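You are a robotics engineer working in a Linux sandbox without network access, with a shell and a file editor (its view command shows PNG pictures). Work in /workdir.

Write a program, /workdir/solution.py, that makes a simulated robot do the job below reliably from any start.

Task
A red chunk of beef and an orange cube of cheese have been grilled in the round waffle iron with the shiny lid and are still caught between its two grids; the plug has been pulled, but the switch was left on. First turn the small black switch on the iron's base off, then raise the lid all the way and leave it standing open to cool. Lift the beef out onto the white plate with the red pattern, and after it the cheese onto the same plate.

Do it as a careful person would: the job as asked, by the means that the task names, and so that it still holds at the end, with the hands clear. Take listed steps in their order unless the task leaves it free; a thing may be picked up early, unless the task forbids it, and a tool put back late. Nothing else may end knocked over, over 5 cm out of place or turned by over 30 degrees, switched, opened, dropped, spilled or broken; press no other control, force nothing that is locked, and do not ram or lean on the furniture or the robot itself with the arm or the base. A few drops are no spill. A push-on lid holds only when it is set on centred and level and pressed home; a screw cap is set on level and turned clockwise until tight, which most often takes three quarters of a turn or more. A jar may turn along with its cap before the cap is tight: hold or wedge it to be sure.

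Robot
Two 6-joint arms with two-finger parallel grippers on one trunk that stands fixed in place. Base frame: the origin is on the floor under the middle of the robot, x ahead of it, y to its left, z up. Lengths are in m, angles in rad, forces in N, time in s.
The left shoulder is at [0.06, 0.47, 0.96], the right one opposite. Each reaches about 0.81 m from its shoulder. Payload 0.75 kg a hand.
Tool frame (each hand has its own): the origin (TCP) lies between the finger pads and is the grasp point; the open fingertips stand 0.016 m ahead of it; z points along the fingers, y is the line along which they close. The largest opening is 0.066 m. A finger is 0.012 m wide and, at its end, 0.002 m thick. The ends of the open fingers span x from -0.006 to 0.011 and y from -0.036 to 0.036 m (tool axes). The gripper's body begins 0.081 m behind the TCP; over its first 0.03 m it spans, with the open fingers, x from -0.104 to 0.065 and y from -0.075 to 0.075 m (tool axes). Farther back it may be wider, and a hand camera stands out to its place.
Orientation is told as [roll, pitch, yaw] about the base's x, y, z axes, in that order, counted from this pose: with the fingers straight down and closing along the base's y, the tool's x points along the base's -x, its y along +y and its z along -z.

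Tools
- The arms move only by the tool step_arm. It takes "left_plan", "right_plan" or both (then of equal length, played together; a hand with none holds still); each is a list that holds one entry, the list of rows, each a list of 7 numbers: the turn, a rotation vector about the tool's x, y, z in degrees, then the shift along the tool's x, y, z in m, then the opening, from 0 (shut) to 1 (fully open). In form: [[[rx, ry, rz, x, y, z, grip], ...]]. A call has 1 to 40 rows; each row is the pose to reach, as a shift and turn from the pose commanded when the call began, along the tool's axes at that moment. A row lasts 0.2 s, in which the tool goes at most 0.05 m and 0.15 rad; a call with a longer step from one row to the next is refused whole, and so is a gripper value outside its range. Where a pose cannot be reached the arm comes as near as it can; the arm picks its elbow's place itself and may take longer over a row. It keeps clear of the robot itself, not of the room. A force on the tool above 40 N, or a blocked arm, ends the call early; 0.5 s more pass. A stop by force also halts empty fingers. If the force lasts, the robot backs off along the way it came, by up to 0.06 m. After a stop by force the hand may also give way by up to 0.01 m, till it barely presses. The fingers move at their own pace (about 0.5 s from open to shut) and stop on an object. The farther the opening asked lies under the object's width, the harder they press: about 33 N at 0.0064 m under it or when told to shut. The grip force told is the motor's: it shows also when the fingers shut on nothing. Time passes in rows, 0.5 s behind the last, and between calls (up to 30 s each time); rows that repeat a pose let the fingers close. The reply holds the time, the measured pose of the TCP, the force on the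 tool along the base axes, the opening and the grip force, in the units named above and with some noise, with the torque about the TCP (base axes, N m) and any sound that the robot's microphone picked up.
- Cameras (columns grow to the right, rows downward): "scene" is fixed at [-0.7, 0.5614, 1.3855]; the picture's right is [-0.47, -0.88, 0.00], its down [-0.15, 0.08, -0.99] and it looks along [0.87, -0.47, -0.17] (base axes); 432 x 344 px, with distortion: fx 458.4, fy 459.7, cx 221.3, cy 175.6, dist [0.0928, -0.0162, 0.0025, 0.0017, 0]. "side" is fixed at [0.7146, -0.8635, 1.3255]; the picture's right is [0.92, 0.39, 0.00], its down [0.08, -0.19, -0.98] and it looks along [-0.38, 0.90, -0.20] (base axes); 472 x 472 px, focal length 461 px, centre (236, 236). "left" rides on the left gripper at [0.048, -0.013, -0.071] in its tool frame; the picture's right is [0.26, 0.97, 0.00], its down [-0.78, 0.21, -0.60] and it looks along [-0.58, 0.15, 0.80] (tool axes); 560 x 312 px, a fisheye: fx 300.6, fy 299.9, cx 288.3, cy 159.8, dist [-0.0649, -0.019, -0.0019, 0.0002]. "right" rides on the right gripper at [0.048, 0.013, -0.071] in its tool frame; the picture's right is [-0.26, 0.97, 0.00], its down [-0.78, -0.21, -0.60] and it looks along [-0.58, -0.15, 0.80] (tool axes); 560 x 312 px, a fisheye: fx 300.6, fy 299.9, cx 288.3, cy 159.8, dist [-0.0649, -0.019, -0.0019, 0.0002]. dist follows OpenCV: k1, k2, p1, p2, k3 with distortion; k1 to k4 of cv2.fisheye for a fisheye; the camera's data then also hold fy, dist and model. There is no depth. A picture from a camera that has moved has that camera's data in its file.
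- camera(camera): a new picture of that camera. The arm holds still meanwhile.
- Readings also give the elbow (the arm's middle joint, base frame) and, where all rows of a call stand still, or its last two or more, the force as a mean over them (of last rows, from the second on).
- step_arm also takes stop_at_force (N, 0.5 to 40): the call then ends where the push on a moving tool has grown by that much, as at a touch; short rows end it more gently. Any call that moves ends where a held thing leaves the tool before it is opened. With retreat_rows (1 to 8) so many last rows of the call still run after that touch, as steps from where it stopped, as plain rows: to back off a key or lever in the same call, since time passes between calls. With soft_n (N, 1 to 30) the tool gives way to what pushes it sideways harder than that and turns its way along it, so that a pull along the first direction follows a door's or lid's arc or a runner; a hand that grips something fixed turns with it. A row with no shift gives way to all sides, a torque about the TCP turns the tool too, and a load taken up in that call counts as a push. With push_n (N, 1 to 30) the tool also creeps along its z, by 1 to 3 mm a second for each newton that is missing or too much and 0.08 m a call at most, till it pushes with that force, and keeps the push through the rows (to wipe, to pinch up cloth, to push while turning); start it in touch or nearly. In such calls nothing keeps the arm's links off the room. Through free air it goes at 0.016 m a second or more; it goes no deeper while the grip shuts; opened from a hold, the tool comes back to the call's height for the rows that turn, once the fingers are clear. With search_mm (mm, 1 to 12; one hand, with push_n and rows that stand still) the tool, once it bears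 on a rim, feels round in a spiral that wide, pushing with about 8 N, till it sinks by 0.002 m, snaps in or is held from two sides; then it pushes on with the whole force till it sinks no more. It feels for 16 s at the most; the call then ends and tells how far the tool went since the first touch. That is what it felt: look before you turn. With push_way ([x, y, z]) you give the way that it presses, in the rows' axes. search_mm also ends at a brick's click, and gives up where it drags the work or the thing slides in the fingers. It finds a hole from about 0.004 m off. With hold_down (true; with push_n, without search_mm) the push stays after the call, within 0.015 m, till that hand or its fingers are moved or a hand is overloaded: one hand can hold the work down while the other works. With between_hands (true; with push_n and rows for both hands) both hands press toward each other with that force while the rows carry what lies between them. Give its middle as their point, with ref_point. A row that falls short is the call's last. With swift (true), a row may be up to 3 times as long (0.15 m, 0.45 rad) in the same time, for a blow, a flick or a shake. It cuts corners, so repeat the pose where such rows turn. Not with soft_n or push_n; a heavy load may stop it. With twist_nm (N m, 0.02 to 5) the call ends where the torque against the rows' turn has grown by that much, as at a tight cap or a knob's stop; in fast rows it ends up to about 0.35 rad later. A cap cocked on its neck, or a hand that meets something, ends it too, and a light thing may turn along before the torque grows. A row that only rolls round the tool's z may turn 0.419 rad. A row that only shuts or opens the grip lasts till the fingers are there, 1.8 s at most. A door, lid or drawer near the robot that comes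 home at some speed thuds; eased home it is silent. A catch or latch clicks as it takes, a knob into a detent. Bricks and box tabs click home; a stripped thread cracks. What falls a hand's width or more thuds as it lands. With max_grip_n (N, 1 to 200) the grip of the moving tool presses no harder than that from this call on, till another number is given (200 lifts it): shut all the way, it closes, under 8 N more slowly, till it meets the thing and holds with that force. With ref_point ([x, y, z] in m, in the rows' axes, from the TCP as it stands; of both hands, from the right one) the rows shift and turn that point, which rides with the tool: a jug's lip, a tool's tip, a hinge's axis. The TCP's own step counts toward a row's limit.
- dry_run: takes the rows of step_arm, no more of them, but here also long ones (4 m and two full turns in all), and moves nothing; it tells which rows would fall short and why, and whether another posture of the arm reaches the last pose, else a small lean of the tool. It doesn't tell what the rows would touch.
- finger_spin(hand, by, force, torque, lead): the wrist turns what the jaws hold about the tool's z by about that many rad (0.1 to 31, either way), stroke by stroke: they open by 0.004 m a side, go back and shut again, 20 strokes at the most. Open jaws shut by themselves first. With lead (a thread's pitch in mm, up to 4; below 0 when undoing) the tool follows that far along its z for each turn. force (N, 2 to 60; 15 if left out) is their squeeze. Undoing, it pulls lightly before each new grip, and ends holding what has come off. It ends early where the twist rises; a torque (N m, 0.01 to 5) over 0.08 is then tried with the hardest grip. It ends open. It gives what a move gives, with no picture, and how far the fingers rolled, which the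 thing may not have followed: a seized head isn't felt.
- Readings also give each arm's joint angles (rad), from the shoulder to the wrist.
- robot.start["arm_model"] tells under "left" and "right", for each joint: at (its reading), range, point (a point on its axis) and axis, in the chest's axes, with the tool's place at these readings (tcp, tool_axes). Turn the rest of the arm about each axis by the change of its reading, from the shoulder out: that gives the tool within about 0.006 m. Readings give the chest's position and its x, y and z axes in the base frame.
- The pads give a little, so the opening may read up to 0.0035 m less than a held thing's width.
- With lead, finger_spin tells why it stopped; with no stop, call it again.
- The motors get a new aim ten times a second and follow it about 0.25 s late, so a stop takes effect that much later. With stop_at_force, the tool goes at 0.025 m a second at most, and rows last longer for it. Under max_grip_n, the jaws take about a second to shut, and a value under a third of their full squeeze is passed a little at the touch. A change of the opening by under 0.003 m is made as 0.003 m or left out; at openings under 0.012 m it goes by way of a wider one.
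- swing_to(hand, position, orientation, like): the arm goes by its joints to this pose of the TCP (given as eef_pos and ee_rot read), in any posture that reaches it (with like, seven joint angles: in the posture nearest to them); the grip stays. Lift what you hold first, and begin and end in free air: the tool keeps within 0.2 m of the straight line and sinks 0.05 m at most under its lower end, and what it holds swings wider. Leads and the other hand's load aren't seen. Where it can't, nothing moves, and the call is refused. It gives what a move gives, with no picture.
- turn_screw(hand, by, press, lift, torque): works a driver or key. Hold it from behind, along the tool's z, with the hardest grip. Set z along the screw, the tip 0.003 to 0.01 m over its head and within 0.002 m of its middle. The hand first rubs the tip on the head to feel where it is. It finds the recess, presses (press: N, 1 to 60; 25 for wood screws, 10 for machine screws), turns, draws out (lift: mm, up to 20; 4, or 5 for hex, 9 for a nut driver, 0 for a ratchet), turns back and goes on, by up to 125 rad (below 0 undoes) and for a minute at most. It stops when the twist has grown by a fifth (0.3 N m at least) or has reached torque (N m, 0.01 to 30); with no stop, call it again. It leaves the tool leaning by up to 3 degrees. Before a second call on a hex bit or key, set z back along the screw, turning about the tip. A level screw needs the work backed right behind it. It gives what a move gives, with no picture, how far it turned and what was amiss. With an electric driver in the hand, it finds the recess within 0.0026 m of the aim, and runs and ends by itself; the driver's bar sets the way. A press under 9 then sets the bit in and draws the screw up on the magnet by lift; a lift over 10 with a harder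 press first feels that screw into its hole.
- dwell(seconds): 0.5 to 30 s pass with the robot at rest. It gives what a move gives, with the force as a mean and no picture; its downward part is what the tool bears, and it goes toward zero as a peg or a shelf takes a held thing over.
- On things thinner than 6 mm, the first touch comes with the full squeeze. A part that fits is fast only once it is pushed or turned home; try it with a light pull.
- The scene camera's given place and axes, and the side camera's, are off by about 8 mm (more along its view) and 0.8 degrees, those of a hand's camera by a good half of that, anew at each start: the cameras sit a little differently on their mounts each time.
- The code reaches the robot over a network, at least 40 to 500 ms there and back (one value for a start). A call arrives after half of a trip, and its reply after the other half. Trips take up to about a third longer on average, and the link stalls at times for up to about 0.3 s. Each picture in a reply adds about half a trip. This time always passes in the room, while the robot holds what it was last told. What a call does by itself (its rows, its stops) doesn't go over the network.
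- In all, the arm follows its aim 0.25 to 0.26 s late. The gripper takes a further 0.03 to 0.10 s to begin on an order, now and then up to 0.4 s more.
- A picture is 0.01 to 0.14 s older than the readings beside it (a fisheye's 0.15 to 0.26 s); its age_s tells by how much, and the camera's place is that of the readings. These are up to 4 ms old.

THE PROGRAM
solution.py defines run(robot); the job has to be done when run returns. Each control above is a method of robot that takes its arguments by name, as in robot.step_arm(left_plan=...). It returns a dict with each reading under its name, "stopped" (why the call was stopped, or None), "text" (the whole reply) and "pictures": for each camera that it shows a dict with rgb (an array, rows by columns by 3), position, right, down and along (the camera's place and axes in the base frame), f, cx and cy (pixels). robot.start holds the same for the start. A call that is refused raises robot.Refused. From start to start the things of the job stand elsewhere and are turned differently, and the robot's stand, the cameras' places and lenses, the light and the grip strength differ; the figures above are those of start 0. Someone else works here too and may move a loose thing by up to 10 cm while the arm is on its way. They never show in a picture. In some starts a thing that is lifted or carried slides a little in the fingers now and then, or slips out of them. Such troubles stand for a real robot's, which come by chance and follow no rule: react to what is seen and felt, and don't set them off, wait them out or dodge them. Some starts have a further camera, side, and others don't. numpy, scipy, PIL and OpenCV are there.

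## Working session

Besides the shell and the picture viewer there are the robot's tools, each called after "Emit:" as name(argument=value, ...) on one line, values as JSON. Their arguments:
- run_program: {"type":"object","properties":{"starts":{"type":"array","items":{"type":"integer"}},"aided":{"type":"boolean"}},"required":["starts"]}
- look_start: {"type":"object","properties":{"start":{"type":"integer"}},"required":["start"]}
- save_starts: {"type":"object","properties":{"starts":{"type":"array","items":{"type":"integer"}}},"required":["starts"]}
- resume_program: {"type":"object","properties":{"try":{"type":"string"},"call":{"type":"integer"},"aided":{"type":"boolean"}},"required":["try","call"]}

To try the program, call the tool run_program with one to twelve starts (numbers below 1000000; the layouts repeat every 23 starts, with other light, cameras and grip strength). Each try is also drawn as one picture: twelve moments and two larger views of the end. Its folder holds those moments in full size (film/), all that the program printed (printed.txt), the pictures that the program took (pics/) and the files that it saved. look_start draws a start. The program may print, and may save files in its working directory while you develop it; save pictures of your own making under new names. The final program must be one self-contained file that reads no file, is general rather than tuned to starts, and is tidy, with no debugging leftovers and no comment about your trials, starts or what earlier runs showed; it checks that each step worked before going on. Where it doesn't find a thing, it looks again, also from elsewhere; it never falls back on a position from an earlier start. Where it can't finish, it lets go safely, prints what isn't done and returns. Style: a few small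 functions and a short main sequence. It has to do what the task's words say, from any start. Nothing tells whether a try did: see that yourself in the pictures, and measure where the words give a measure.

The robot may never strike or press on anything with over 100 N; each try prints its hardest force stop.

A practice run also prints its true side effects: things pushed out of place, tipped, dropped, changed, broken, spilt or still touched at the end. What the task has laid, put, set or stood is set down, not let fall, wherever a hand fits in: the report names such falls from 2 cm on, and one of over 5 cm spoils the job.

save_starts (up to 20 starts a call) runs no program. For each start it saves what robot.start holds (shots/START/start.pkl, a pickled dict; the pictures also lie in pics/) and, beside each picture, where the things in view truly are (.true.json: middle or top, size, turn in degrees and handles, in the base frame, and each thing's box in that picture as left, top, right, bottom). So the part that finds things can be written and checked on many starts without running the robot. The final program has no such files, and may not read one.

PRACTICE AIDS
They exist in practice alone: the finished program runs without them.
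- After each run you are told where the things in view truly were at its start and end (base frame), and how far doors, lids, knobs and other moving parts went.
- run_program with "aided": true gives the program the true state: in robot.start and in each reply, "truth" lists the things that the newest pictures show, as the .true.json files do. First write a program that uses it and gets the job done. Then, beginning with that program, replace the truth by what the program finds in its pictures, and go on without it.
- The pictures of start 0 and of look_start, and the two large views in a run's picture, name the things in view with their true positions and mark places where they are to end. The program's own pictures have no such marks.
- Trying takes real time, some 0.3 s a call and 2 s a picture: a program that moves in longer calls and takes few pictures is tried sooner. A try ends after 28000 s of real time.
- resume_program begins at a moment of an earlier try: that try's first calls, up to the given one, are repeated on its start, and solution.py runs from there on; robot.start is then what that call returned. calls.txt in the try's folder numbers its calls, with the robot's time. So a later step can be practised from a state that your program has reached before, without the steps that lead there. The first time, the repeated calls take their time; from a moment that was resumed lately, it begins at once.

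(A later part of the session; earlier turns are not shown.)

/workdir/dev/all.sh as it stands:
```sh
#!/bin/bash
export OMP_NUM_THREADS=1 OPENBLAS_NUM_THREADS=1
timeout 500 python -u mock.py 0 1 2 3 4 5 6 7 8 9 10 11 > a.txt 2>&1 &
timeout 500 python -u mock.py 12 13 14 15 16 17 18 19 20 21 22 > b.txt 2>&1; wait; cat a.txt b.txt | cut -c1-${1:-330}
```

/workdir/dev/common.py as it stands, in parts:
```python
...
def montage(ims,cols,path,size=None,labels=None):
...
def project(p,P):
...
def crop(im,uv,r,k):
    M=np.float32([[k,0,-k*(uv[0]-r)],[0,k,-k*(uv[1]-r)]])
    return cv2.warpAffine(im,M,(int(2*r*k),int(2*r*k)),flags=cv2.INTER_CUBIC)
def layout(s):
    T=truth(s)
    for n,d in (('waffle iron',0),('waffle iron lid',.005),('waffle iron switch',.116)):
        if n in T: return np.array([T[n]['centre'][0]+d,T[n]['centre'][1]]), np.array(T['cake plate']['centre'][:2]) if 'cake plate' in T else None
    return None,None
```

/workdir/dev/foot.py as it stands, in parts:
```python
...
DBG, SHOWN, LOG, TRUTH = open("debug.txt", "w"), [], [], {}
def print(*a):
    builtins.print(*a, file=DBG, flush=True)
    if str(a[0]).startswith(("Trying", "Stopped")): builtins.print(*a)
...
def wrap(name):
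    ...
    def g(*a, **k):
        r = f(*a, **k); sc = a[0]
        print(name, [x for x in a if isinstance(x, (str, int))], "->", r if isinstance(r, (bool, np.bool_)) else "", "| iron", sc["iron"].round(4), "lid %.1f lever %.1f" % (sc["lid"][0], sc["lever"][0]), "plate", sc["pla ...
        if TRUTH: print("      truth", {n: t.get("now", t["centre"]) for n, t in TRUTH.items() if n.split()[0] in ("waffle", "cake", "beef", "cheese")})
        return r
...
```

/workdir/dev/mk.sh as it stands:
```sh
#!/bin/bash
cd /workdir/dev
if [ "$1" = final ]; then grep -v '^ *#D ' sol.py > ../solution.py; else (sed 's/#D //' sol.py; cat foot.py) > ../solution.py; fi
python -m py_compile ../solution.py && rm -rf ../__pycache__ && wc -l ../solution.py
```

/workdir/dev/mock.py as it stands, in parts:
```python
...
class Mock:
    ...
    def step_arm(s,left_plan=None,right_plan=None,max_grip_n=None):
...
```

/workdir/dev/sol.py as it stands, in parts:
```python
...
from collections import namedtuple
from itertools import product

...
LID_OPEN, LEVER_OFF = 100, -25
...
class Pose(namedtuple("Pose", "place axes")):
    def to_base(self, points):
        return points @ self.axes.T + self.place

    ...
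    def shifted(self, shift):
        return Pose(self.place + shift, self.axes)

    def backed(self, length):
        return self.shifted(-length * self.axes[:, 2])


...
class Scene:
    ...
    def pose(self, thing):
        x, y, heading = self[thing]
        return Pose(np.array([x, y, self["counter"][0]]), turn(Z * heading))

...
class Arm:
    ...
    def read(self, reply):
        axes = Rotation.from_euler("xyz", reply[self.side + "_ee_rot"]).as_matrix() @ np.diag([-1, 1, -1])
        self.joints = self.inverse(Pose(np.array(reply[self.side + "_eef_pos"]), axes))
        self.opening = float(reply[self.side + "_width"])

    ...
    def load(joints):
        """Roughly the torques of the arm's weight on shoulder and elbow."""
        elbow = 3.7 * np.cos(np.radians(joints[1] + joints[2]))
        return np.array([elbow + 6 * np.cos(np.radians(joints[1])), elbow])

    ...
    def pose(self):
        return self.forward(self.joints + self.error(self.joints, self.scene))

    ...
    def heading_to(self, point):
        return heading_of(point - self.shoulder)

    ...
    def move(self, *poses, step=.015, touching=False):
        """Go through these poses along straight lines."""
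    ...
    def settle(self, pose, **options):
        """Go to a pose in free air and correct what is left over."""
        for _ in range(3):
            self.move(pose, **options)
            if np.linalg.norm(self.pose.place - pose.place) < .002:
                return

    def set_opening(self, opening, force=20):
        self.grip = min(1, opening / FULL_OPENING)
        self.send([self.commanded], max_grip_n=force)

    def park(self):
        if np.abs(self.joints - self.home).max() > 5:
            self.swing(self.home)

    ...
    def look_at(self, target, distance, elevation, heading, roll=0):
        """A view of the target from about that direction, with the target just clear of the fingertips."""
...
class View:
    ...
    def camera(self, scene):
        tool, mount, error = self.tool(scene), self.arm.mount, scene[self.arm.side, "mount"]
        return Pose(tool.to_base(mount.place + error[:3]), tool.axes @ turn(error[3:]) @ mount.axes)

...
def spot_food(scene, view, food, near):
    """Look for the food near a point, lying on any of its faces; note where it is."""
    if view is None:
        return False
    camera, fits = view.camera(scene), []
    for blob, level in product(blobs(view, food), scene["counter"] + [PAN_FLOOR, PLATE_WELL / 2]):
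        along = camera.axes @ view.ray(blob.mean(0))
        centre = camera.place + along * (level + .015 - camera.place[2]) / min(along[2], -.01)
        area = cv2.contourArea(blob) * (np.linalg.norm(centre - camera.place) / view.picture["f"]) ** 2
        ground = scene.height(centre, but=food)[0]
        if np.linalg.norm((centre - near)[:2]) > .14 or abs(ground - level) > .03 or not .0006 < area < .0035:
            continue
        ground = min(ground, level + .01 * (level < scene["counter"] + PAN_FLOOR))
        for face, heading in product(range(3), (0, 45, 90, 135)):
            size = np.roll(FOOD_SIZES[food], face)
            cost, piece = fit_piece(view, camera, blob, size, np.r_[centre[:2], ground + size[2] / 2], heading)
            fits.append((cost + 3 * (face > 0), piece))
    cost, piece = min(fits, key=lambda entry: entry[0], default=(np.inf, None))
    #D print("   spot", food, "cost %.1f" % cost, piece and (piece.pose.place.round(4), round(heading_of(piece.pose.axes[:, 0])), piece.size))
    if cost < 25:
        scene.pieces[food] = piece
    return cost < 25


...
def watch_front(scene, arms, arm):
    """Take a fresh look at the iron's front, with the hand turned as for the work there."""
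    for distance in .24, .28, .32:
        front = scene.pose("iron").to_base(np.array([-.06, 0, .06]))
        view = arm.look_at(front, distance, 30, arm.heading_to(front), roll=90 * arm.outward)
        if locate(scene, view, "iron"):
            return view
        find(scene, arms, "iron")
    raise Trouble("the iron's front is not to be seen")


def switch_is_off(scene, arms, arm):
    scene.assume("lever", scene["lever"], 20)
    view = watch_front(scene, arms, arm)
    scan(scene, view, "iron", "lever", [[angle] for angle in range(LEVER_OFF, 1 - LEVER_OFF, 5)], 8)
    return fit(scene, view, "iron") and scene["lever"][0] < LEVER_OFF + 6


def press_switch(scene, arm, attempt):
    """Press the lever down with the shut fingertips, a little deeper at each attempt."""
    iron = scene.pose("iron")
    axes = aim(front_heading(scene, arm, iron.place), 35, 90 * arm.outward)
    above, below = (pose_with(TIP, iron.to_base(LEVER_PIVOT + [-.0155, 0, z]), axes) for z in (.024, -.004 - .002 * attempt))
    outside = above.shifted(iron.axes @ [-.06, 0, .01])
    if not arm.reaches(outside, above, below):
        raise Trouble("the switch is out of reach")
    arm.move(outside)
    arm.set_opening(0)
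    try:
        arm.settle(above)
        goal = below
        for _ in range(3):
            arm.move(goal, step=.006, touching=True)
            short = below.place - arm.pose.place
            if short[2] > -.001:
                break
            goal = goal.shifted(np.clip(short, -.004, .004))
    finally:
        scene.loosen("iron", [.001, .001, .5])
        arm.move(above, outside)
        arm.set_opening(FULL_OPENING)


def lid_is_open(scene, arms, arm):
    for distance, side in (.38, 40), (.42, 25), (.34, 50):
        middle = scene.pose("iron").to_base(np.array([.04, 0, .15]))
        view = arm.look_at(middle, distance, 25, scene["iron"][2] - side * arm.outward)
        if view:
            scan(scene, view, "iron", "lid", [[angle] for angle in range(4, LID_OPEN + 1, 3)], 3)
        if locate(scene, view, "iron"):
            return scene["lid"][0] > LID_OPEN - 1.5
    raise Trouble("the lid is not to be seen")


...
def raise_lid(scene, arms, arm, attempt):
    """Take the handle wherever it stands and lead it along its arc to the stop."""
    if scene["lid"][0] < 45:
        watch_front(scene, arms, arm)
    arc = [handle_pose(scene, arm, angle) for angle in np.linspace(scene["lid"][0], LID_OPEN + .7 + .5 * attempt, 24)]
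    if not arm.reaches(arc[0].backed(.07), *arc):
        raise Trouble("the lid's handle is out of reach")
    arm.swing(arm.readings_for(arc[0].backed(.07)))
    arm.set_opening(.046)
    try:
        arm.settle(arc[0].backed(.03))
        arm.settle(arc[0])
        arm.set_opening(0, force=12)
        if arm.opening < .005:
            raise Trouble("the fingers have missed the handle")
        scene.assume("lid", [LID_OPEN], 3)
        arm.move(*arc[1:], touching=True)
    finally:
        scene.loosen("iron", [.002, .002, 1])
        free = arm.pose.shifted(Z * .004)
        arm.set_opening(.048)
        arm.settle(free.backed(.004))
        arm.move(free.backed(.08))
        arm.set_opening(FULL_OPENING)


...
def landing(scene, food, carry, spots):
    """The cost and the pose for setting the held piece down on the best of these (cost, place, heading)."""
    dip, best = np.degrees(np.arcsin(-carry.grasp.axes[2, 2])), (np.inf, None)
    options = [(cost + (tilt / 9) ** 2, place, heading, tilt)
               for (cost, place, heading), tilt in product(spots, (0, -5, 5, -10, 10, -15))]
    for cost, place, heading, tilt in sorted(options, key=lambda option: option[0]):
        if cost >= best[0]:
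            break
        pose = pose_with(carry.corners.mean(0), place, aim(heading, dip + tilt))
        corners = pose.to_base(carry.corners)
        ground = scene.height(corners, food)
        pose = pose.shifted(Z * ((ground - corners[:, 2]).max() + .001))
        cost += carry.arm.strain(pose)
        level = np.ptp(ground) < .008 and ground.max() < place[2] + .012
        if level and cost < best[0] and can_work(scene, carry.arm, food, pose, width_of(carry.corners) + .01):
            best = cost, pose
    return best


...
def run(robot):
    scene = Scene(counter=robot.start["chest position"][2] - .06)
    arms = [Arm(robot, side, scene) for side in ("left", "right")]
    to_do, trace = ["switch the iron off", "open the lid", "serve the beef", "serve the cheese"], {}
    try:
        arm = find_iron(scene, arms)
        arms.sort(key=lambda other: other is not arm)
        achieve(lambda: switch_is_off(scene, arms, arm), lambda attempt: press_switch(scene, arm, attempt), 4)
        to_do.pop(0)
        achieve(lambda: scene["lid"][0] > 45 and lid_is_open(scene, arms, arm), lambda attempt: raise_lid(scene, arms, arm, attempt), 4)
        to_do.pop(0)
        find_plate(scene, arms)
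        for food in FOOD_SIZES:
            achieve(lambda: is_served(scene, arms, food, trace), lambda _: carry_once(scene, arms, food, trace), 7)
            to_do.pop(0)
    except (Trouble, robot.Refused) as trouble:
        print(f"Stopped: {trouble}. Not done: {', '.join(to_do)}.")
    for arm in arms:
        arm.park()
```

```bash
cd /workdir/dev; python - <<'E'
s=open('sol.py').read()
s=s.replace("    if cost < 25:\n        scene.pieces[food] = piece\n    return cost < 25","    if cost < 35:\n        scene.pieces[food] = piece\n    return cost < 35")
s=s.replace("((ground - corners[:, 2]).max() + .001)","((ground - corners[:, 2]).max() + .002)")
open('sol.py','w').write(s)
s=open('foot.py').read()
s=s.replace('''print("      truth", {n: t.get("now", t["centre"]) for n, t in TRUTH.items() if n.split()[0] in ("waffle", "cake", "beef", "cheese")})''','''print("      truth", *["%s %s" % (n.split()[-1], t.get("now", t["centre"])) for n, t in TRUTH.items() if n.split()[-1] in ("switch", "lid", "iron", "plate", "chunk", "cube")])''')
open('foot.py','w').write(s)
E
./mk.sh
```

```text
1038 ../solution.py
```

Emit:
run_program(starts=[1,2,0], aided=true)

```text
start 1: the program ran to its end; ended at 162 s after 80 calls; force stops 0; side effects: none; picture: runs/009_start1/film.png
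truly, at the start (base frame, m): waffle iron switch middle [0.436, 0.18, 0.93], turned to 50.0 degrees (shut 0.0, open 50.0); waffle iron lid middle [0.547, 0.18, 0.996], turned to 5.4 degrees (shut 0.0, open 100.0); cake plate middle [0.542, -0.079, 0.912], turned 156.0 degrees; kitchen scale tare button middle [0.464, -0.435, 0.919], slid to -0.0 (shut 0.0, open 0.002); kitchen scale middle [0.55, -0.38, 0.909], turned -90.0 degrees; waffle iron middle [0.552, 0.18, 0.936], turned -90.0 degrees
truly, at the end (base frame, m): waffle iron switch middle [0.441, 0.193, 0.92], turned to -0.0 degrees (shut 0.0, open 50.0); waffle iron lid middle [0.683, 0.178, 1.081], turned to 100.0 degrees (shut 0.0, open 100.0); beef chunk middle [0.516, -0.097, 0.92], turned 134.0 degrees; cake plate middle [0.542, -0.079, 0.912], turned 156.0 degrees; cheese cube middle [0.544, -0.054, 0.919], turned 124.0 degrees; kitchen scale tare button middle [0.464, -0.435, 0.919], slid to -0.0 (shut 0.0, open 0.002); kitchen scale middle [0.55, -0.38, 0.909], turned -90.0 degrees; waffle iron middle [0.557, 0.186, 0.936], turned -94.0 degrees
truly, parts that move: waffle iron switch turns from 0 (shut) to 50 (open) degrees: 50 at the start, -0 to 50 on the way, -0 at the end; waffle iron lid turns from 0 (shut) to 100 (open) degrees: 5.4 at the start, 4.8 to 100 on the way, 100 at the end; kitchen scale tare button slides from 0 (shut) to 2 (open) mm: -0 at the start, -0 to -0 on the way, -0 at the end; baking left drawer slides from 0 (shut) to 345 (open) mm: 0 at the start, 0 to 0 on the way, 0 at the end; baking right drawer slides from 0 (shut) to 345 (open) mm: 0 at the start, 0 to 0 on the way, 0 at the end
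calls 80 real 337 clock [161.5]

start 2: the program crashed; ended at 144 s after 68 calls; force stops 0; side effects: cake plate was pushed out of place; waffle iron was pushed out of place; waffle iron is still touched; waffle lid is still touched; picture: runs/009_start2/film.png
truly, at the start (base frame, m): waffle iron switch middle [0.336, -0.17, 0.93], turned to 50.0 degrees (shut 0.0, open 50.0); waffle iron lid middle [0.447, -0.17, 0.996], turned to 5.4 degrees (shut 0.0, open 100.0); cake plate middle [0.41, -0.501, 0.912], turned 146.0 degrees; kitchen scale middle [0.45, -0.73, 0.909], turned -90.0 degrees; kitchen scale tare button middle [0.364, -0.785, 0.919], slid to -0.0 (shut 0.0, open 0.002); waffle iron middle [0.452, -0.17, 0.936], turned -90.0 degrees; rolling pin middle [0.66, -0.5, 0.928], turned 92.0 degrees; baking right drawer middle [0.498, -0.579, 0.772], slid to 0.0 (shut 0.0, open 0.345)
truly, at the end (base frame, m): waffle iron switch middle [0.14, -0.399, 0.921], turned to -0.0 degrees (shut 0.0, open 50.0); waffle iron lid middle [0.329, -0.419, 1.081], turned to 71.3 degrees (shut 0.0, open 100.0); beef chunk middle [0.251, -0.444, 0.965], turned 84.0 degrees; cake plate middle [0.386, -0.579, 0.914], turned 152.0 degrees; cheese cube middle [0.257, -0.379, 0.964], turned 84.0 degrees; waffle iron middle [0.255, -0.411, 0.936], turned -96.0 degrees; waffle iron cord middle [0.5, -0.366, 0.91]; kitchen scale middle [0.45, -0.73, 0.909], turned -90.0 degrees; rolling pin middle [0.66, -0.5, 0.928], turned 92.0 degrees; allspice tin middle [0.709, -0.463, 1.391], turned -81.0 degrees; nutmeg tin middle [0.706, -0.388, 1.391], turned -98.0 degrees
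truly, parts that move: waffle iron switch turns from 0 (shut) to 50 (open) degrees: 50 at the start, -0 to 50 on the way, -0 at the end; waffle iron lid turns from 0 (shut) to 100 (open) degrees: 5.4 at the start, 4.8 to 100 on the way, 71.3 at the end; kitchen scale tare button slides from 0 (shut) to 2 (open) mm: -0 at the start, -0 to -0 on the way, -0 at the end; baking right drawer slides from 0 (shut) to 345 (open) mm: 0 at the start, 0 to 0 on the way, 0 at the end; sifter crank turns from 0 (shut) to 360 (open) degrees: 0 at the start, 0 to 0 on the way, 0 at the end; baking left drawer slides from 0 (shut) to 345 (open) mm: 0 at the start, 0 to 0 on the way, 0 at the end
Trying again: stopped in row 26 (right hand): the arm was blocked (hand on something outside); the commanded pose is now the measured one
Trying again: stopped in row 6 (right hand): the arm was blocked (hand on something outside); the commanded pose is now the measured one
Trying again: stopped in row 6 (right hand): the arm was blocked (hand on something outside); the commanded pose is now the measured one
Stopped: it has not worked in 4 attempts. Not done: open the lid, serve the beef, serve the cheese.
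calls 68 real 324 clock [143.6]
Traceback (most recent call last):
  File "solution.py", line 1031, in run
    try: _run(Rec(robot))
         ~~~~^^^^^^^^^^^^
  File "solution.py", line 985, in run
    arm.park()
    ~~~~~~~~^^
  File "solution.py", line 332, in park
    self.swing(self.home)
    ~~~~~~~~~~^^^^^^^^^^^
  File "solution.py", line 307, in swing
    self.drive(list(self.joints + np.outer(parts, joints - self.joints) + arch))
    ~~~~~~~~~~^^^^^^^^^^^^^^^^^^^^^^^^^^^^^^^^^^^^^^^^^^^^^^^^^^^^^^^^^^^^^^^^^^
  File "solution.py", line 1010, in drive
    try: _drive(self, path, touching)
         ~~~~~~^^^^^^^^^^^^^^^^^^^^^^
  File "solution.py", line 298, in drive
    self.send(commands[k:k + 40])
    ~~~~~~~~~^^^^^^^^^^^^^^^^^^^^
  File "solution.py", line 285, in send
    raise Trouble(reply["stopped"])
<run_path>.Trouble: stopped in row 6 (right hand): the arm was blocked (hand on something outside); the commanded pose is now the measured one

start 0: the program ran to its end; ended at 112 s after 55 calls; force stops 0; side effects: waffle lid was not taken as far as it goes; picture: runs/009_start0/film.png
truly, at the start (base frame, m): waffle iron lid middle [0.597, 0.28, 0.996], turned to 5.4 degrees (shut 0.0, open 100.0); beef chunk middle [0.601, 0.247, 0.965], turned 90.0 degrees; cake plate middle [0.513, 0.002, 0.912], turned 98.0 degrees; cheese cube middle [0.6, 0.312, 0.964], turned 90.0 degrees; kitchen scale tare button middle [0.514, -0.335, 0.919], slid to -0.0 (shut 0.0, open 0.002); waffle iron middle [0.602, 0.28, 0.936], turned -90.0 degrees; kitchen scale middle [0.6, -0.28, 0.909], turned -90.0 degrees
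truly, at the end (base frame, m): waffle iron switch middle [0.486, 0.28, 0.92], turned to -0.0 degrees (shut 0.0, open 50.0); waffle iron lid middle [0.597, 0.28, 0.996], turned to 5.4 degrees (shut 0.0, open 100.0); beef chunk middle [0.601, 0.248, 0.965], turned 90.0 degrees; cake plate middle [0.513, 0.002, 0.912], turned 98.0 degrees; cheese cube middle [0.6, 0.312, 0.964], turned 90.0 degrees; kitchen scale tare button middle [0.514, -0.335, 0.919], slid to -0.0 (shut 0.0, open 0.002); waffle iron middle [0.602, 0.28, 0.936], turned -90.0 degrees; kitchen scale middle [0.6, -0.28, 0.909], turned -90.0 degrees
truly, parts that move: waffle iron lid turns from 0 (shut) to 100 (open) degrees: 5.4 at the start, 4.7 to 5.4 on the way, 5.4 at the end; kitchen scale tare button slides from 0 (shut) to 2 (open) mm: -0 at the start, -0 to -0 on the way, -0 at the end; waffle iron switch turns from 0 (shut) to 50 (open) degrees: 50 at the start, -0 to 50 on the way, -0 at the end; baking left drawer slides from 0 (shut) to 345 (open) mm: 0 at the start, 0 to 0 on the way, 0 at the end
Stopped: it has not worked in 4 attempts. Not done: switch the iron off, open the lid, serve the beef, serve the cheese.
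calls 55 real 215 clock [111.9]
```

```bash
cd /workdir; sed -n '/^switch_is_off.*True/,$p' runs/009_start2/debug.txt | head -42 | cut -c1-200; echo ======; sed -n '/^find_iron/,$p' runs/009_start0/debug.txt | head -36 | cut -c1-200
```

```text
switch_is_off [] -> True | iron [ 0.4564 -0.1638  0.3487] lid 5.6 lever -21.6 plate 
      truth switch -0.0 lid 5.4 plate [0.41, -0.501, 0.912] iron [0.452, -0.17, 0.936] cube [0.45, -0.138, 0.964] lid [0.83, -0.17, 1.056] chunk [0.451, -0.202, 0.965]
 r  #36 [ 0.291 -0.243  1.037] err [1.1 0.8 1.5] q [  71 -103  125  -64   55  -11] F [1 0 6] w 0.0659
 look #37
   fit iron 156 matched 0.81 surprise 0.5
 r  #38 [ 0.261 -0.196  1.01 ] err [ 1.5 -1.9 -3. ] q [  82  -92  140 -110   61   56] F [  1 -12   3] w 0.0659
 grip [0.046] {} -> 0.0459 0.1
 r  #40 [ 0.294 -0.176  1.008] err [-0.6 -0.6  1. ] q [  73  -87  136 -119   56   60] F [ -6 -10   1] w 0.0459
 r  #41 [ 0.322 -0.162  1.003] err [ 0.7 -0.4  0.8] q [  68  -82  132 -125   54   64] F [ -7 -11   2] w 0.0459
 grip [0] {'force': 12} -> 0.0132 9.2
 rT #44 [ 0.606 -0.156  1.199] err [-1.6  4.5 -6.4] q [  39  -60   67 -108   35   20] F [-22 -15  -8] w 0.0162
 grip [0.048] {} -> 0.0475 0.1
 r  #46 [ 0.601 -0.153  1.205] err [-1.   3.5  2.6] q [  40  -61   67 -107   35   19] F [17 12  2] w 0.0481
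 r  #47 [ 0.599 -0.154  1.204] err [-2.8  2.3  1.2] q [  40  -61   68 -107   35   19] F [17 13  3] w 0.0478
 r  #48 [ 0.6   -0.155  1.204] err [-2.   1.3  1.4] q [  40  -61   68 -107   35   19] F [-12  -9   0] w 0.0478
 r  #49 [ 0.528 -0.167  1.195] err [ 0.9  0.1 -2.5] q [  45  -72   85 -111   42   25] F [14 12  2] w 0.0481
 grip [0.066] {} -> 0.0659 0.1
raise_lid [0] ->  | iron [ 0.4565 -0.1642  0.2055] lid 100.0 lever -22.5 plate 
      truth switch -0.0 lid 98.6 plate [0.41, -0.501, 0.912] iron [0.458, -0.175, 0.936] cube [0.45, -0.138, 0.964] lid [0.83, -0.17, 1.056] chunk [0.459, -0.208, 0.965] lid [0.83, -0.335, 1.036]
 r  #51 [ 0.299 -0.336  1.183] err [ 0.  -1.4  1.5] q [  14 -113   95   22   77  -28] F [ 2  3 -7] w 0.0659
 look #52
   fit iron 187 matched 0.89 surprise 14.7
lid_is_open [] -> False | iron [ 0.4584 -0.1695  2.2426] lid 98.4 lever -22.2 plate 
      truth switch -0.0 lid 98.6 plate [0.41, -0.501, 0.912] iron [0.458, -0.175, 0.936] cube [0.454, -0.144, 0.964] lid [0.83, -0.17, 1.056] chunk [0.459, -0.208, 0.965] lid [0.83, -0.335, 1.036]
 r  #53 [ 0.533 -0.174  1.198] err [ 2.1 -4.3 -4.2] q [  44  -72   84 -110   41   24] F [-12 -11  -4] w 0.0659
 grip [0.046] {} -> 0.0486 0.0
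 r  #55 [ 0.572 -0.164  1.206] err [1.2 0.4 1. ] q [  41  -66   75 -109   37   22] F [-14  -9  -5] w 0.0456
 r  #56 [ 0.601 -0.161  1.208] err [0.2 0.1 0.4] q [  39  -61   67 -107   34   19] F [-15 -10  -5] w 0.0454
 grip [0] {'force': 12} -> 0.0159 9.9
 rT #58 [ 0.611 -0.158  1.201] err [-0.8  2.4 -4.2] q [  39  -59   65 -107   34   18] F [-21 -14   0] w 0.0154
 grip [0.048] {} -> 0.0475 0.0
 r  #60 [ 0.606 -0.158  1.208] err [-1.3  0.4  3. ] q [  39  -60   66 -107   34   18] F [17 11  4] w 0.0481
 r  #61 [ 0.606 -0.158  1.207] err [-1.5  0.6  2.4] q [  39  -60   66 -107   34   18] F [5 5 7] w 0.0473
 r  #62 [ 0.606 -0.158  1.207] err [-1.5  0.8  2.7] q [  39  -60   66 -107   34   18] F [-7 -2  6] w 0.0478
 r  #63 [ 0.53  -0.167  1.201] err [-1.5  1.5  1.7] q [  45  -72   84 -111   41   23] F [14 13  5] w 0.0481
 grip [0.066] {} -> 0.0651 0.1
raise_lid [1] ->  | iron [ 0.4584 -0.1695  2.2426] lid 100.0 lever -22.2 plate 
      truth switch -0.0 lid 81.2 plate [0.41, -0.501, 0.912] iron [0.46, -0.177, 0.936] cube [0.455, -0.145, 0.964] lid [0.83, -0.17, 1.056] chunk [0.462, -0.209, 0.965] lid [0.83, -0.335, 1.036]
  !! stopped in row 26 (right hand): the arm was blocked (hand on something outside); the commanded pose is now the measured one []
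 r  #65 [ 0.384 -0.425  1.184] err [ 76.4 -79.4  -0.5] q [  20 -108   94  -22   64  -29] F [-7 -4  5] w 0.0659
Trying again: stopped in row 26 (right hand): the arm was blocked (hand on something outside); the commanded pose is now the measured one
  !! stopped in row 6 (right hand): the arm was blocked (hand on something outside); the commanded pose is now the measured one []
======
find_iron [] ->  | iron [0.6055 0.2886 1.4108] lid 5.4 lever 25.0 plate 
      truth lid 5.4 chunk [0.601, 0.247, 0.965] plate [0.513, 0.002, 0.912] cube [0.6, 0.312, 0.964] iron [0.602, 0.28, 0.936] switch 50.0
 l  #9 [0.416 0.322 1.038] err [-1.7 -1.1 -1.9] q [-43 -93 116  63  48  14] F [ 1 -2  7] w 0.0661
 look #10
   fit iron 156 matched 0.79 surprise 3.0
   fit iron 157 matched 0.81 surprise 0.2
switch_is_off [] -> False | iron [0.6033 0.2878 0.9465] lid 5.4 lever 24.7 plate 
      truth lid 5.4 chunk [0.601, 0.247, 0.965] plate [0.513, 0.002, 0.912] cube [0.6, 0.312, 0.964] iron [0.602, 0.28, 0.936] switch 50.0
 l  #11 [0.411 0.281 0.968] err [-0.2  0.   0.8] q [-47 -83 120  76  41 -19] F [ 0 -1  7] w 0.0661
 grip [0] {} -> 0.0 0.2
 l  #13 [0.472 0.282 0.957] err [ 1.   0.1 -0.3] q [-38 -74 112  78  34 -17] F [-11   6   2] w 0.0
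 lT #14 [0.475 0.281 0.941] err [ 3.8 -1.5 12.2] q [-38 -72 113  89  34 -28] F [-1  0 14] w 0.0
 lT #15 [0.472 0.283 0.935] err [ 4.6 -0.9 10.2] q [-38 -72 114  90  34 -30] F [2 0 9] w 0.0
 lT #16 [0.472 0.283 0.933] err [ 5.1 -0.3 11.6] q [-39 -71 115  92  35 -32] F [ 0  1 10] w 0.0
 l  #17 [0.413 0.282 0.968] err [1.8 1.1 1.1] q [-46 -83 120  76  41 -20] F [ 11 -10  -4] w 0.0
 grip [0.066] {} -> 0.0661 0.1
press_switch [0] ->  | iron [0.6033 0.2878 0.9465] lid 5.4 lever 24.7 plate 
      truth lid 5.4 chunk [0.601, 0.248, 0.965] plate [0.513, 0.002, 0.912] cube [0.6, 0.312, 0.964] iron [0.602, 0.28, 0.936] switch -0.0
 l  #19 [0.414 0.323 1.036] err [-1.1 -0.3 -2.9] q [-43 -92 115  63  49  13] F [-8  9 -4] w 0.0661
 look #20
   fit iron 158 matched 0.73 surprise 1.9
   fit iron 156 matched 0.77 surprise 0.7
switch_is_off [] -> False | iron [0.6029 0.2869 0.5628] lid 5.4 lever -11.3 plate 
      truth lid 5.4 chunk [0.601, 0.248, 0.965] plate [0.513, 0.002, 0.912] cube [0.6, 0.312, 0.964] iron [0.602, 0.28, 0.936] switch -0.0
 l  #21 [0.412 0.282 0.97 ] err [1.4 0.2 2.7] q [-46 -83 120  76  40 -18] F [ 1 -1  6] w 0.0661
 grip [0] {} -> 0.0 6.0
 l  #23 [0.471 0.283 0.955] err [ 0.2  0.6 -2.2] q [-38 -74 112  81  34 -19] F [-11   6   0] w 0.0
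 l  #24 [0.471 0.282 0.956] err [ 0.5 -0.2 -1.3] q [-39 -74 112  79  35 -18] F [-1  2 -8] w 0.0
 lT #25 [0.471 0.281 0.933] err [ 0.2 -0.6  5.7] q [-39 -71 114  88  34 -29] F [-2 -1 11] w 0.0
 lT #26 [0.471 0.281 0.933] err [ 0.7 -1.2  9.4] q [-39 -71 114  91  34 -31] F [-8  2 15] w 0.0
 lT #27 [0.471 0.281 0.932] err [ 1.2 -2.  13.2] q [-39 -71 114  91  35 -33] F [-14   5  19] w 0.0
 l  #28 [0.41  0.279 0.967] err [-0.3 -2.8 -0.4] q [-47 -83 120  76  41 -20] F [11 -9 -4] w 0.0
 grip [0.066] {} -> 0.0661 0.1
press_switch [1] ->  | iron [0.6029 0.2869 0.5628] lid 5.4 lever -11.3 plate 
      truth lid 5.4 chunk [0.601, 0.248, 0.965] plate [0.513, 0.002, 0.912] cube [0.6, 0.312, 0.964] iron [0.602, 0.28, 0.936] switch -0.0
 l  #30 [0.414 0.323 1.036] err [-1.1  0.9 -2.8] q [-43 -92 116  63  48  14] F [-9  8 -4] w 0.0661
```

View /workdir/runs/009_start2/film.png

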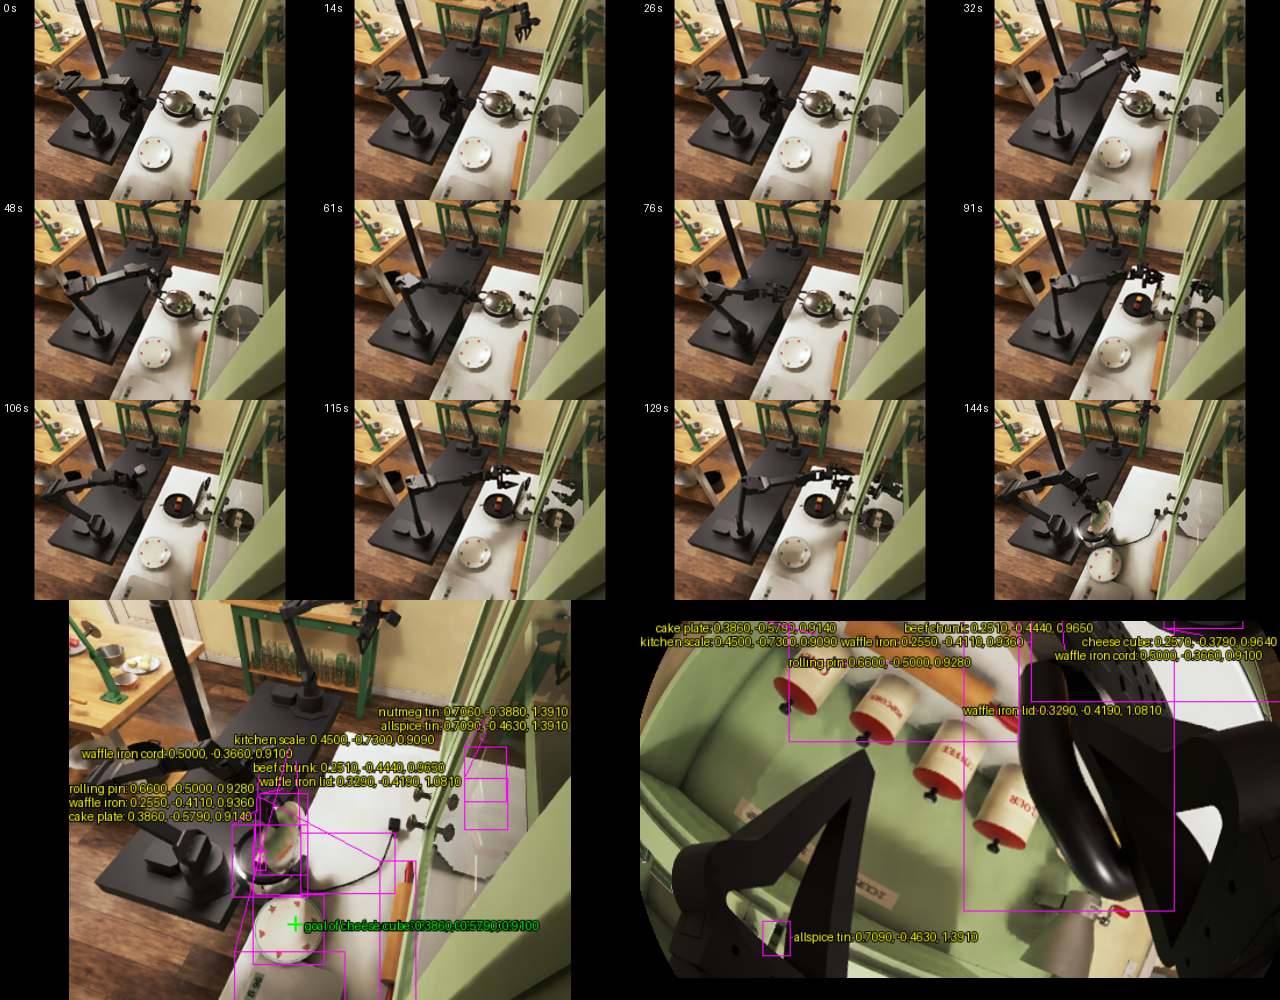

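```bash
cd /workdir; ls runs/009_start2/film runs/009_start2/pics | head -40; sed -n 54,66p runs/009_start2/calls.txt; cat > solution.py <<'E'
import numpy as np, cv2
def run(robot):
    def tr(r): return [(t['name'],t.get('now')) for t in r.get('truth') or [] if t['name']=='waffle iron lid']
    ims=[]
    def snap():
        r=robot.camera(camera='right'); ims.append(r['pictures']['right']['rgb']); print(tr(r))
        for c in ('scene','side'):
            try: robot.camera(camera=c)
            except robot.Refused: pass
    snap()
    for k in range(3):
        r=robot.step_arm(right_plan=[[[0,0,0,0,0,-.012,.048/.066]]]); print(r['right_eef_pos'],r['right_ee_rot'],r['right_width']); snap()
    cv2.imwrite('m.png',np.vstack([np.hstack(ims[:2]),np.hstack(ims[2:])])[...,::-1])
E
```

```text
runs/009_start2/film:
00_0s.png
01_14s.png
02_26s.png
03_32s.png
04_48s.png
05_61s.png
06_76s.png
07_91s.png
08_106s.png
09_115s.png
10_129s.png
11_144s.png

runs/009_start2/pics:
000_left.json
000_left.png
000_right.json
000_right.png
000_scene.json
000_scene.png
000_side.json
000_side.png
002_left.json
002_left.png
005_left.json
005_left.png
007_left.json
007_left.png
010_left.json
010_left.png
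012_left.json
012_left.png
015_left.json
015_left.png
019_right.json
019_right.png
022_right.json
022_right.png
024_right.json
54 116.3 s step_arm
55 117.6 s step_arm
56 118.6 s step_arm
57 121.6 s step_arm
58 126.8 s step_arm
59 127.8 s step_arm
60 128.6 s step_arm
61 129.4 s step_arm
62 130.2 s step_arm
63 131.8 s step_arm
64 132.8 s step_arm
65 138.6 s step_arm
66 140.3 s step_arm
```

Emit:
resume_program(try="009_start2", call=62, aided=true)

```text
start 2: the program ran to its end; ended at 134 s after 15 calls; force stops 0; side effects: waffle lid is still touched; picture: runs/010_start2/film.png
truly, at the start (base frame, m): waffle iron switch middle [0.336, -0.17, 0.93], turned to 50.0 degrees (shut 0.0, open 50.0); waffle iron lid middle [0.447, -0.17, 0.996], turned to 5.4 degrees (shut 0.0, open 100.0); cake plate middle [0.41, -0.501, 0.912], turned 146.0 degrees; kitchen scale middle [0.45, -0.73, 0.909], turned -90.0 degrees; kitchen scale tare button middle [0.364, -0.785, 0.919], slid to -0.0 (shut 0.0, open 0.002); waffle iron middle [0.452, -0.17, 0.936], turned -90.0 degrees; rolling pin middle [0.66, -0.5, 0.928], turned 92.0 degrees; baking right drawer middle [0.498, -0.579, 0.772], slid to 0.0 (shut 0.0, open 0.345)
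truly, at the end (base frame, m): waffle iron switch middle [0.345, -0.188, 0.92], turned to -0.0 degrees (shut 0.0, open 50.0); waffle iron lid middle [0.578, -0.165, 1.083], turned to 95.3 degrees (shut 0.0, open 100.0); beef chunk middle [0.462, -0.209, 0.965], turned 96.0 degrees; cake plate middle [0.41, -0.501, 0.912], turned 146.0 degrees; cheese cube middle [0.455, -0.145, 0.964], turned 96.0 degrees; cinnamon tin middle [0.709, -0.17, 1.391], turned -85.0 degrees; ginger tin middle [0.708, -0.244, 1.391], turned -76.0 degrees; cloves tin middle [0.706, -0.318, 1.391], turned -102.0 degrees; flour lid middle [0.83, -0.17, 1.056], turned 90.0 degrees; waffle iron middle [0.46, -0.177, 0.936], turned -84.0 degrees; waffle iron cord middle [0.666, -0.109, 0.91]; nutmeg tin middle [0.706, -0.388, 1.391], turned -98.0 degrees; waffle iron plug middle [0.581, 0.0, 0.921], turned 93.0 degrees; coffee lid middle [0.83, -0.335, 1.036], turned 90.0 degrees; allspice tin middle [0.709, -0.463, 1.391], turned -81.0 degrees; coffee canister middle [0.83, -0.335, 0.96], turned -90.0 degrees
truly, parts that move: waffle iron switch turns from 0 (shut) to 50 (open) degrees: 50 at the start, -0 to 50 on the way, -0 at the end; waffle iron lid turns from 0 (shut) to 100 (open) degrees: 5.4 at the start, 4.8 to 100 on the way, 95.3 at the end; kitchen scale tare button slides from 0 (shut) to 2 (open) mm: -0 at the start, -0 to -0 on the way, -0 at the end; baking right drawer slides from 0 (shut) to 345 (open) mm: 0 at the start, 0 to 0 on the way, 0 at the end; baking left drawer slides from 0 (shut) to 345 (open) mm: 0 at the start, 0 to 0 on the way, 0 at the end
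[('waffle iron lid', 100.0)]
[0.6003, -0.1633, 1.2064] [-1.646, -0.009, 1.693] 0.047
[('waffle iron lid', 100.0)]
[0.5909, -0.1645, 1.2032] [-1.635, -0.002, 1.688] 0.0473
[('waffle iron lid', 99.2)]
[0.5778, -0.1659, 1.2044] [-1.639, -0.004, 1.688] 0.047
[('waffle iron lid', 95.3)]
```

View /workdir/runs/010_start2/m.png

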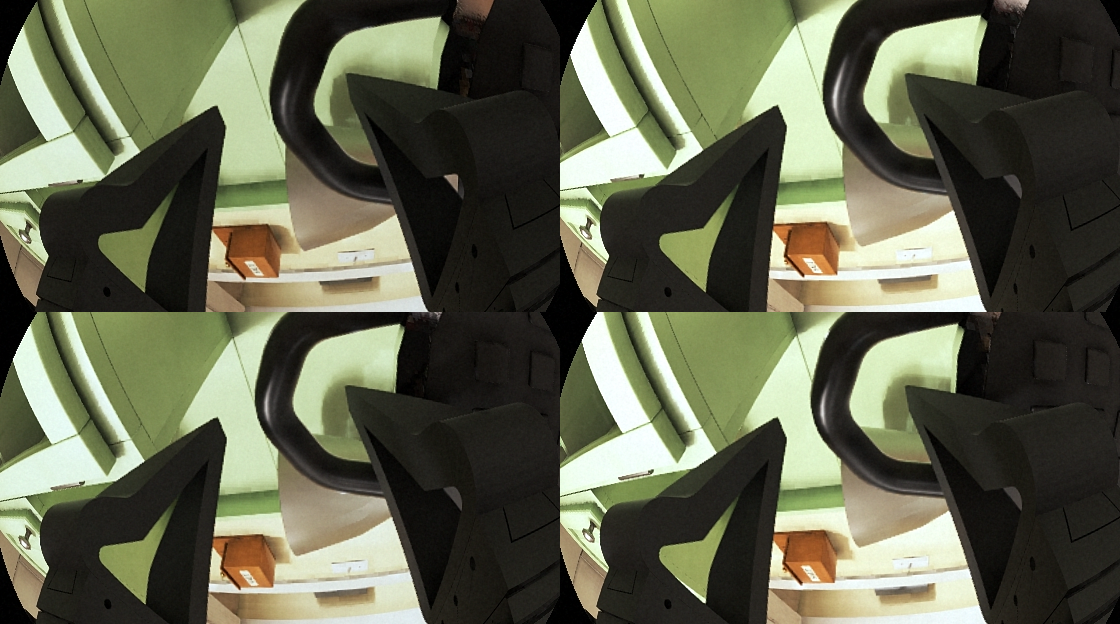

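```bash
cd /workdir/dev
cat > t5.py <<'E'
import pickle,sys,numpy as np,cv2
from common import *
ims=[]
for run,idx in (('009_start0',(8,10,20)),('009_start1',(8,10,20)),('009_start2',(24,26,35))):
    st,L=pickle.load(open(f'../runs/{run}/log.pkl','rb')); looks=[i+1 for i,r in enumerate(L) if r['call']=='camera']; print(looks)
    c,_=layout(int(run.split('start')[1]))
    for i in idx:
        i=min(looks,key=lambda k:abs(k-i)); r=L[i-1]; p=r['pictures'][r['side']]; uv=project(p,[c[0]-.11,c[1],.93])[0]
        im=crop(p['rgb'],uv,60,3); ims.append(np.rot90(im,2 if i==idx[0] else (1 if r['side']=='left' else -1)))
montage(ims,3,'m1.png')
E
python t5.py
```

```text
[2, 4, 6, 8, 10, 20, 31, 42, 54]
[2, 4, 6, 8, 10, 20, 22, 36, 38, 40, 42, 45, 52, 59, 61, 64, 71, 79]
[2, 4, 6, 8, 10, 12, 15, 17, 19, 21, 23, 25, 35, 37, 52]
```

View /workdir/dev/m1.png

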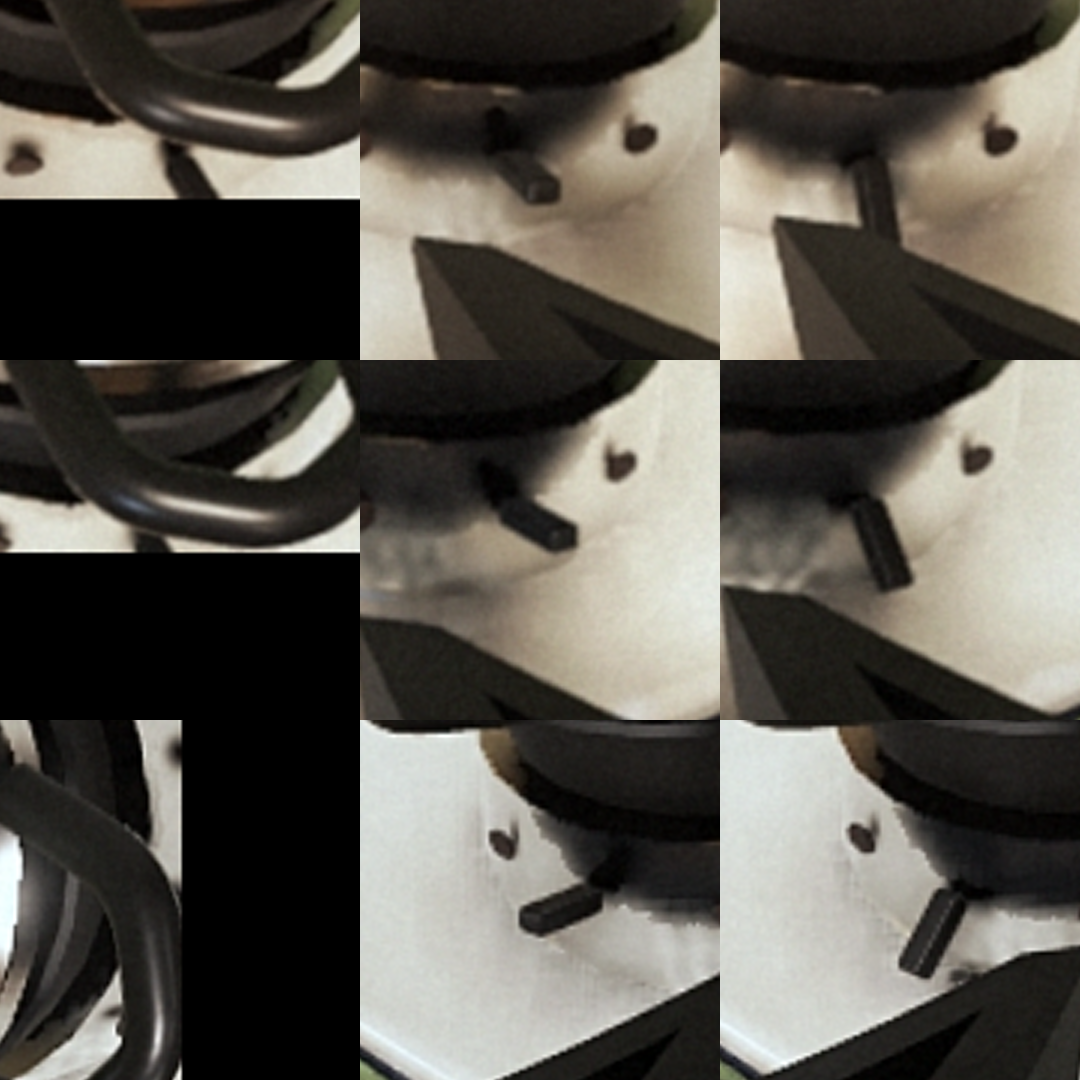

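```bash
cd /workdir/dev; python - <<'E'
s=open('sol.py').read()
s=s.replace('''        front = scene.pose("iron").to_base(np.array([-.06, 0, .06]))
        view = arm.look_at(front, distance, 30, arm.heading_to(front), roll=90 * arm.outward)''','''        front = scene.pose("iron").to_base(np.array([-.085, 0, .05]))
        view = arm.look_at(front, distance, 28, scene["iron"][2] - 38 * arm.outward, roll=90 * arm.outward)''')
s=s.replace("for distance in .24, .28, .32:","for distance in .22, .26, .3:")
s=s.replace('scene["lever"][0] < LEVER_OFF + 6','scene["lever"][0] < LEVER_OFF + 7')
s=s.replace("if short[2] > -.001:","if short[2] > -.0025:")
s=s.replace("LID_OPEN - 1.5","LID_OPEN - 3")
s=s.replace('''        free = arm.pose.shifted(Z * .004)
        arm.set_opening(.048)
        arm.settle(free.backed(.004))
        arm.move(free.backed(.08))
''','''        free = arm.pose.shifted(Z * .003)
        arm.set_opening(.036)
        arm.move(free.backed(.03).shifted(Z * .003), step=.006)
        arm.move(free.backed(.13).shifted(Z * .01))
''')
s=s.replace('''    for arm in arms:
        arm.park()
''','''    for arm in arms:
        with suppress(Trouble, robot.Refused):
            arm.park()
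''')
s=s.replace("from itertools import product","from contextlib import suppress\nfrom itertools import product")
open('sol.py','w').write(s)
E
./mk.sh; ./all.sh | grep -v "^==" | sort | uniq -c; grep -c "lc\|rc" a.txt b.txt
```

```text
1040 ../solution.py
      1      tight {'pick_up/fing/iron': 0, 'pick_up/body/iron': -2, 'set_down/body/iron': 1}
      1      tight {'set_down/body/iron': 0, 'let_go/body/iron': 0}
      1      tight {'set_down/body/iron': 0, 'set_down/body/plate': 5, 'let_go/body/iron': -1, 'let_go/body/plate': 5}
      1      tight {'set_down/body/plate': 3, 'let_go/body/plate': 3}
      1      tight {'set_down/body/plate': 3, 'set_down/body/lid': 7, 'let_go/body/plate': 3}
      1      tight {'set_down/body/plate': 4, 'let_go/body/plate': 4}
      3      tight {'set_down/body/plate': 5, 'let_go/body/plate': 5}
a.txt:12
b.txt:11
```

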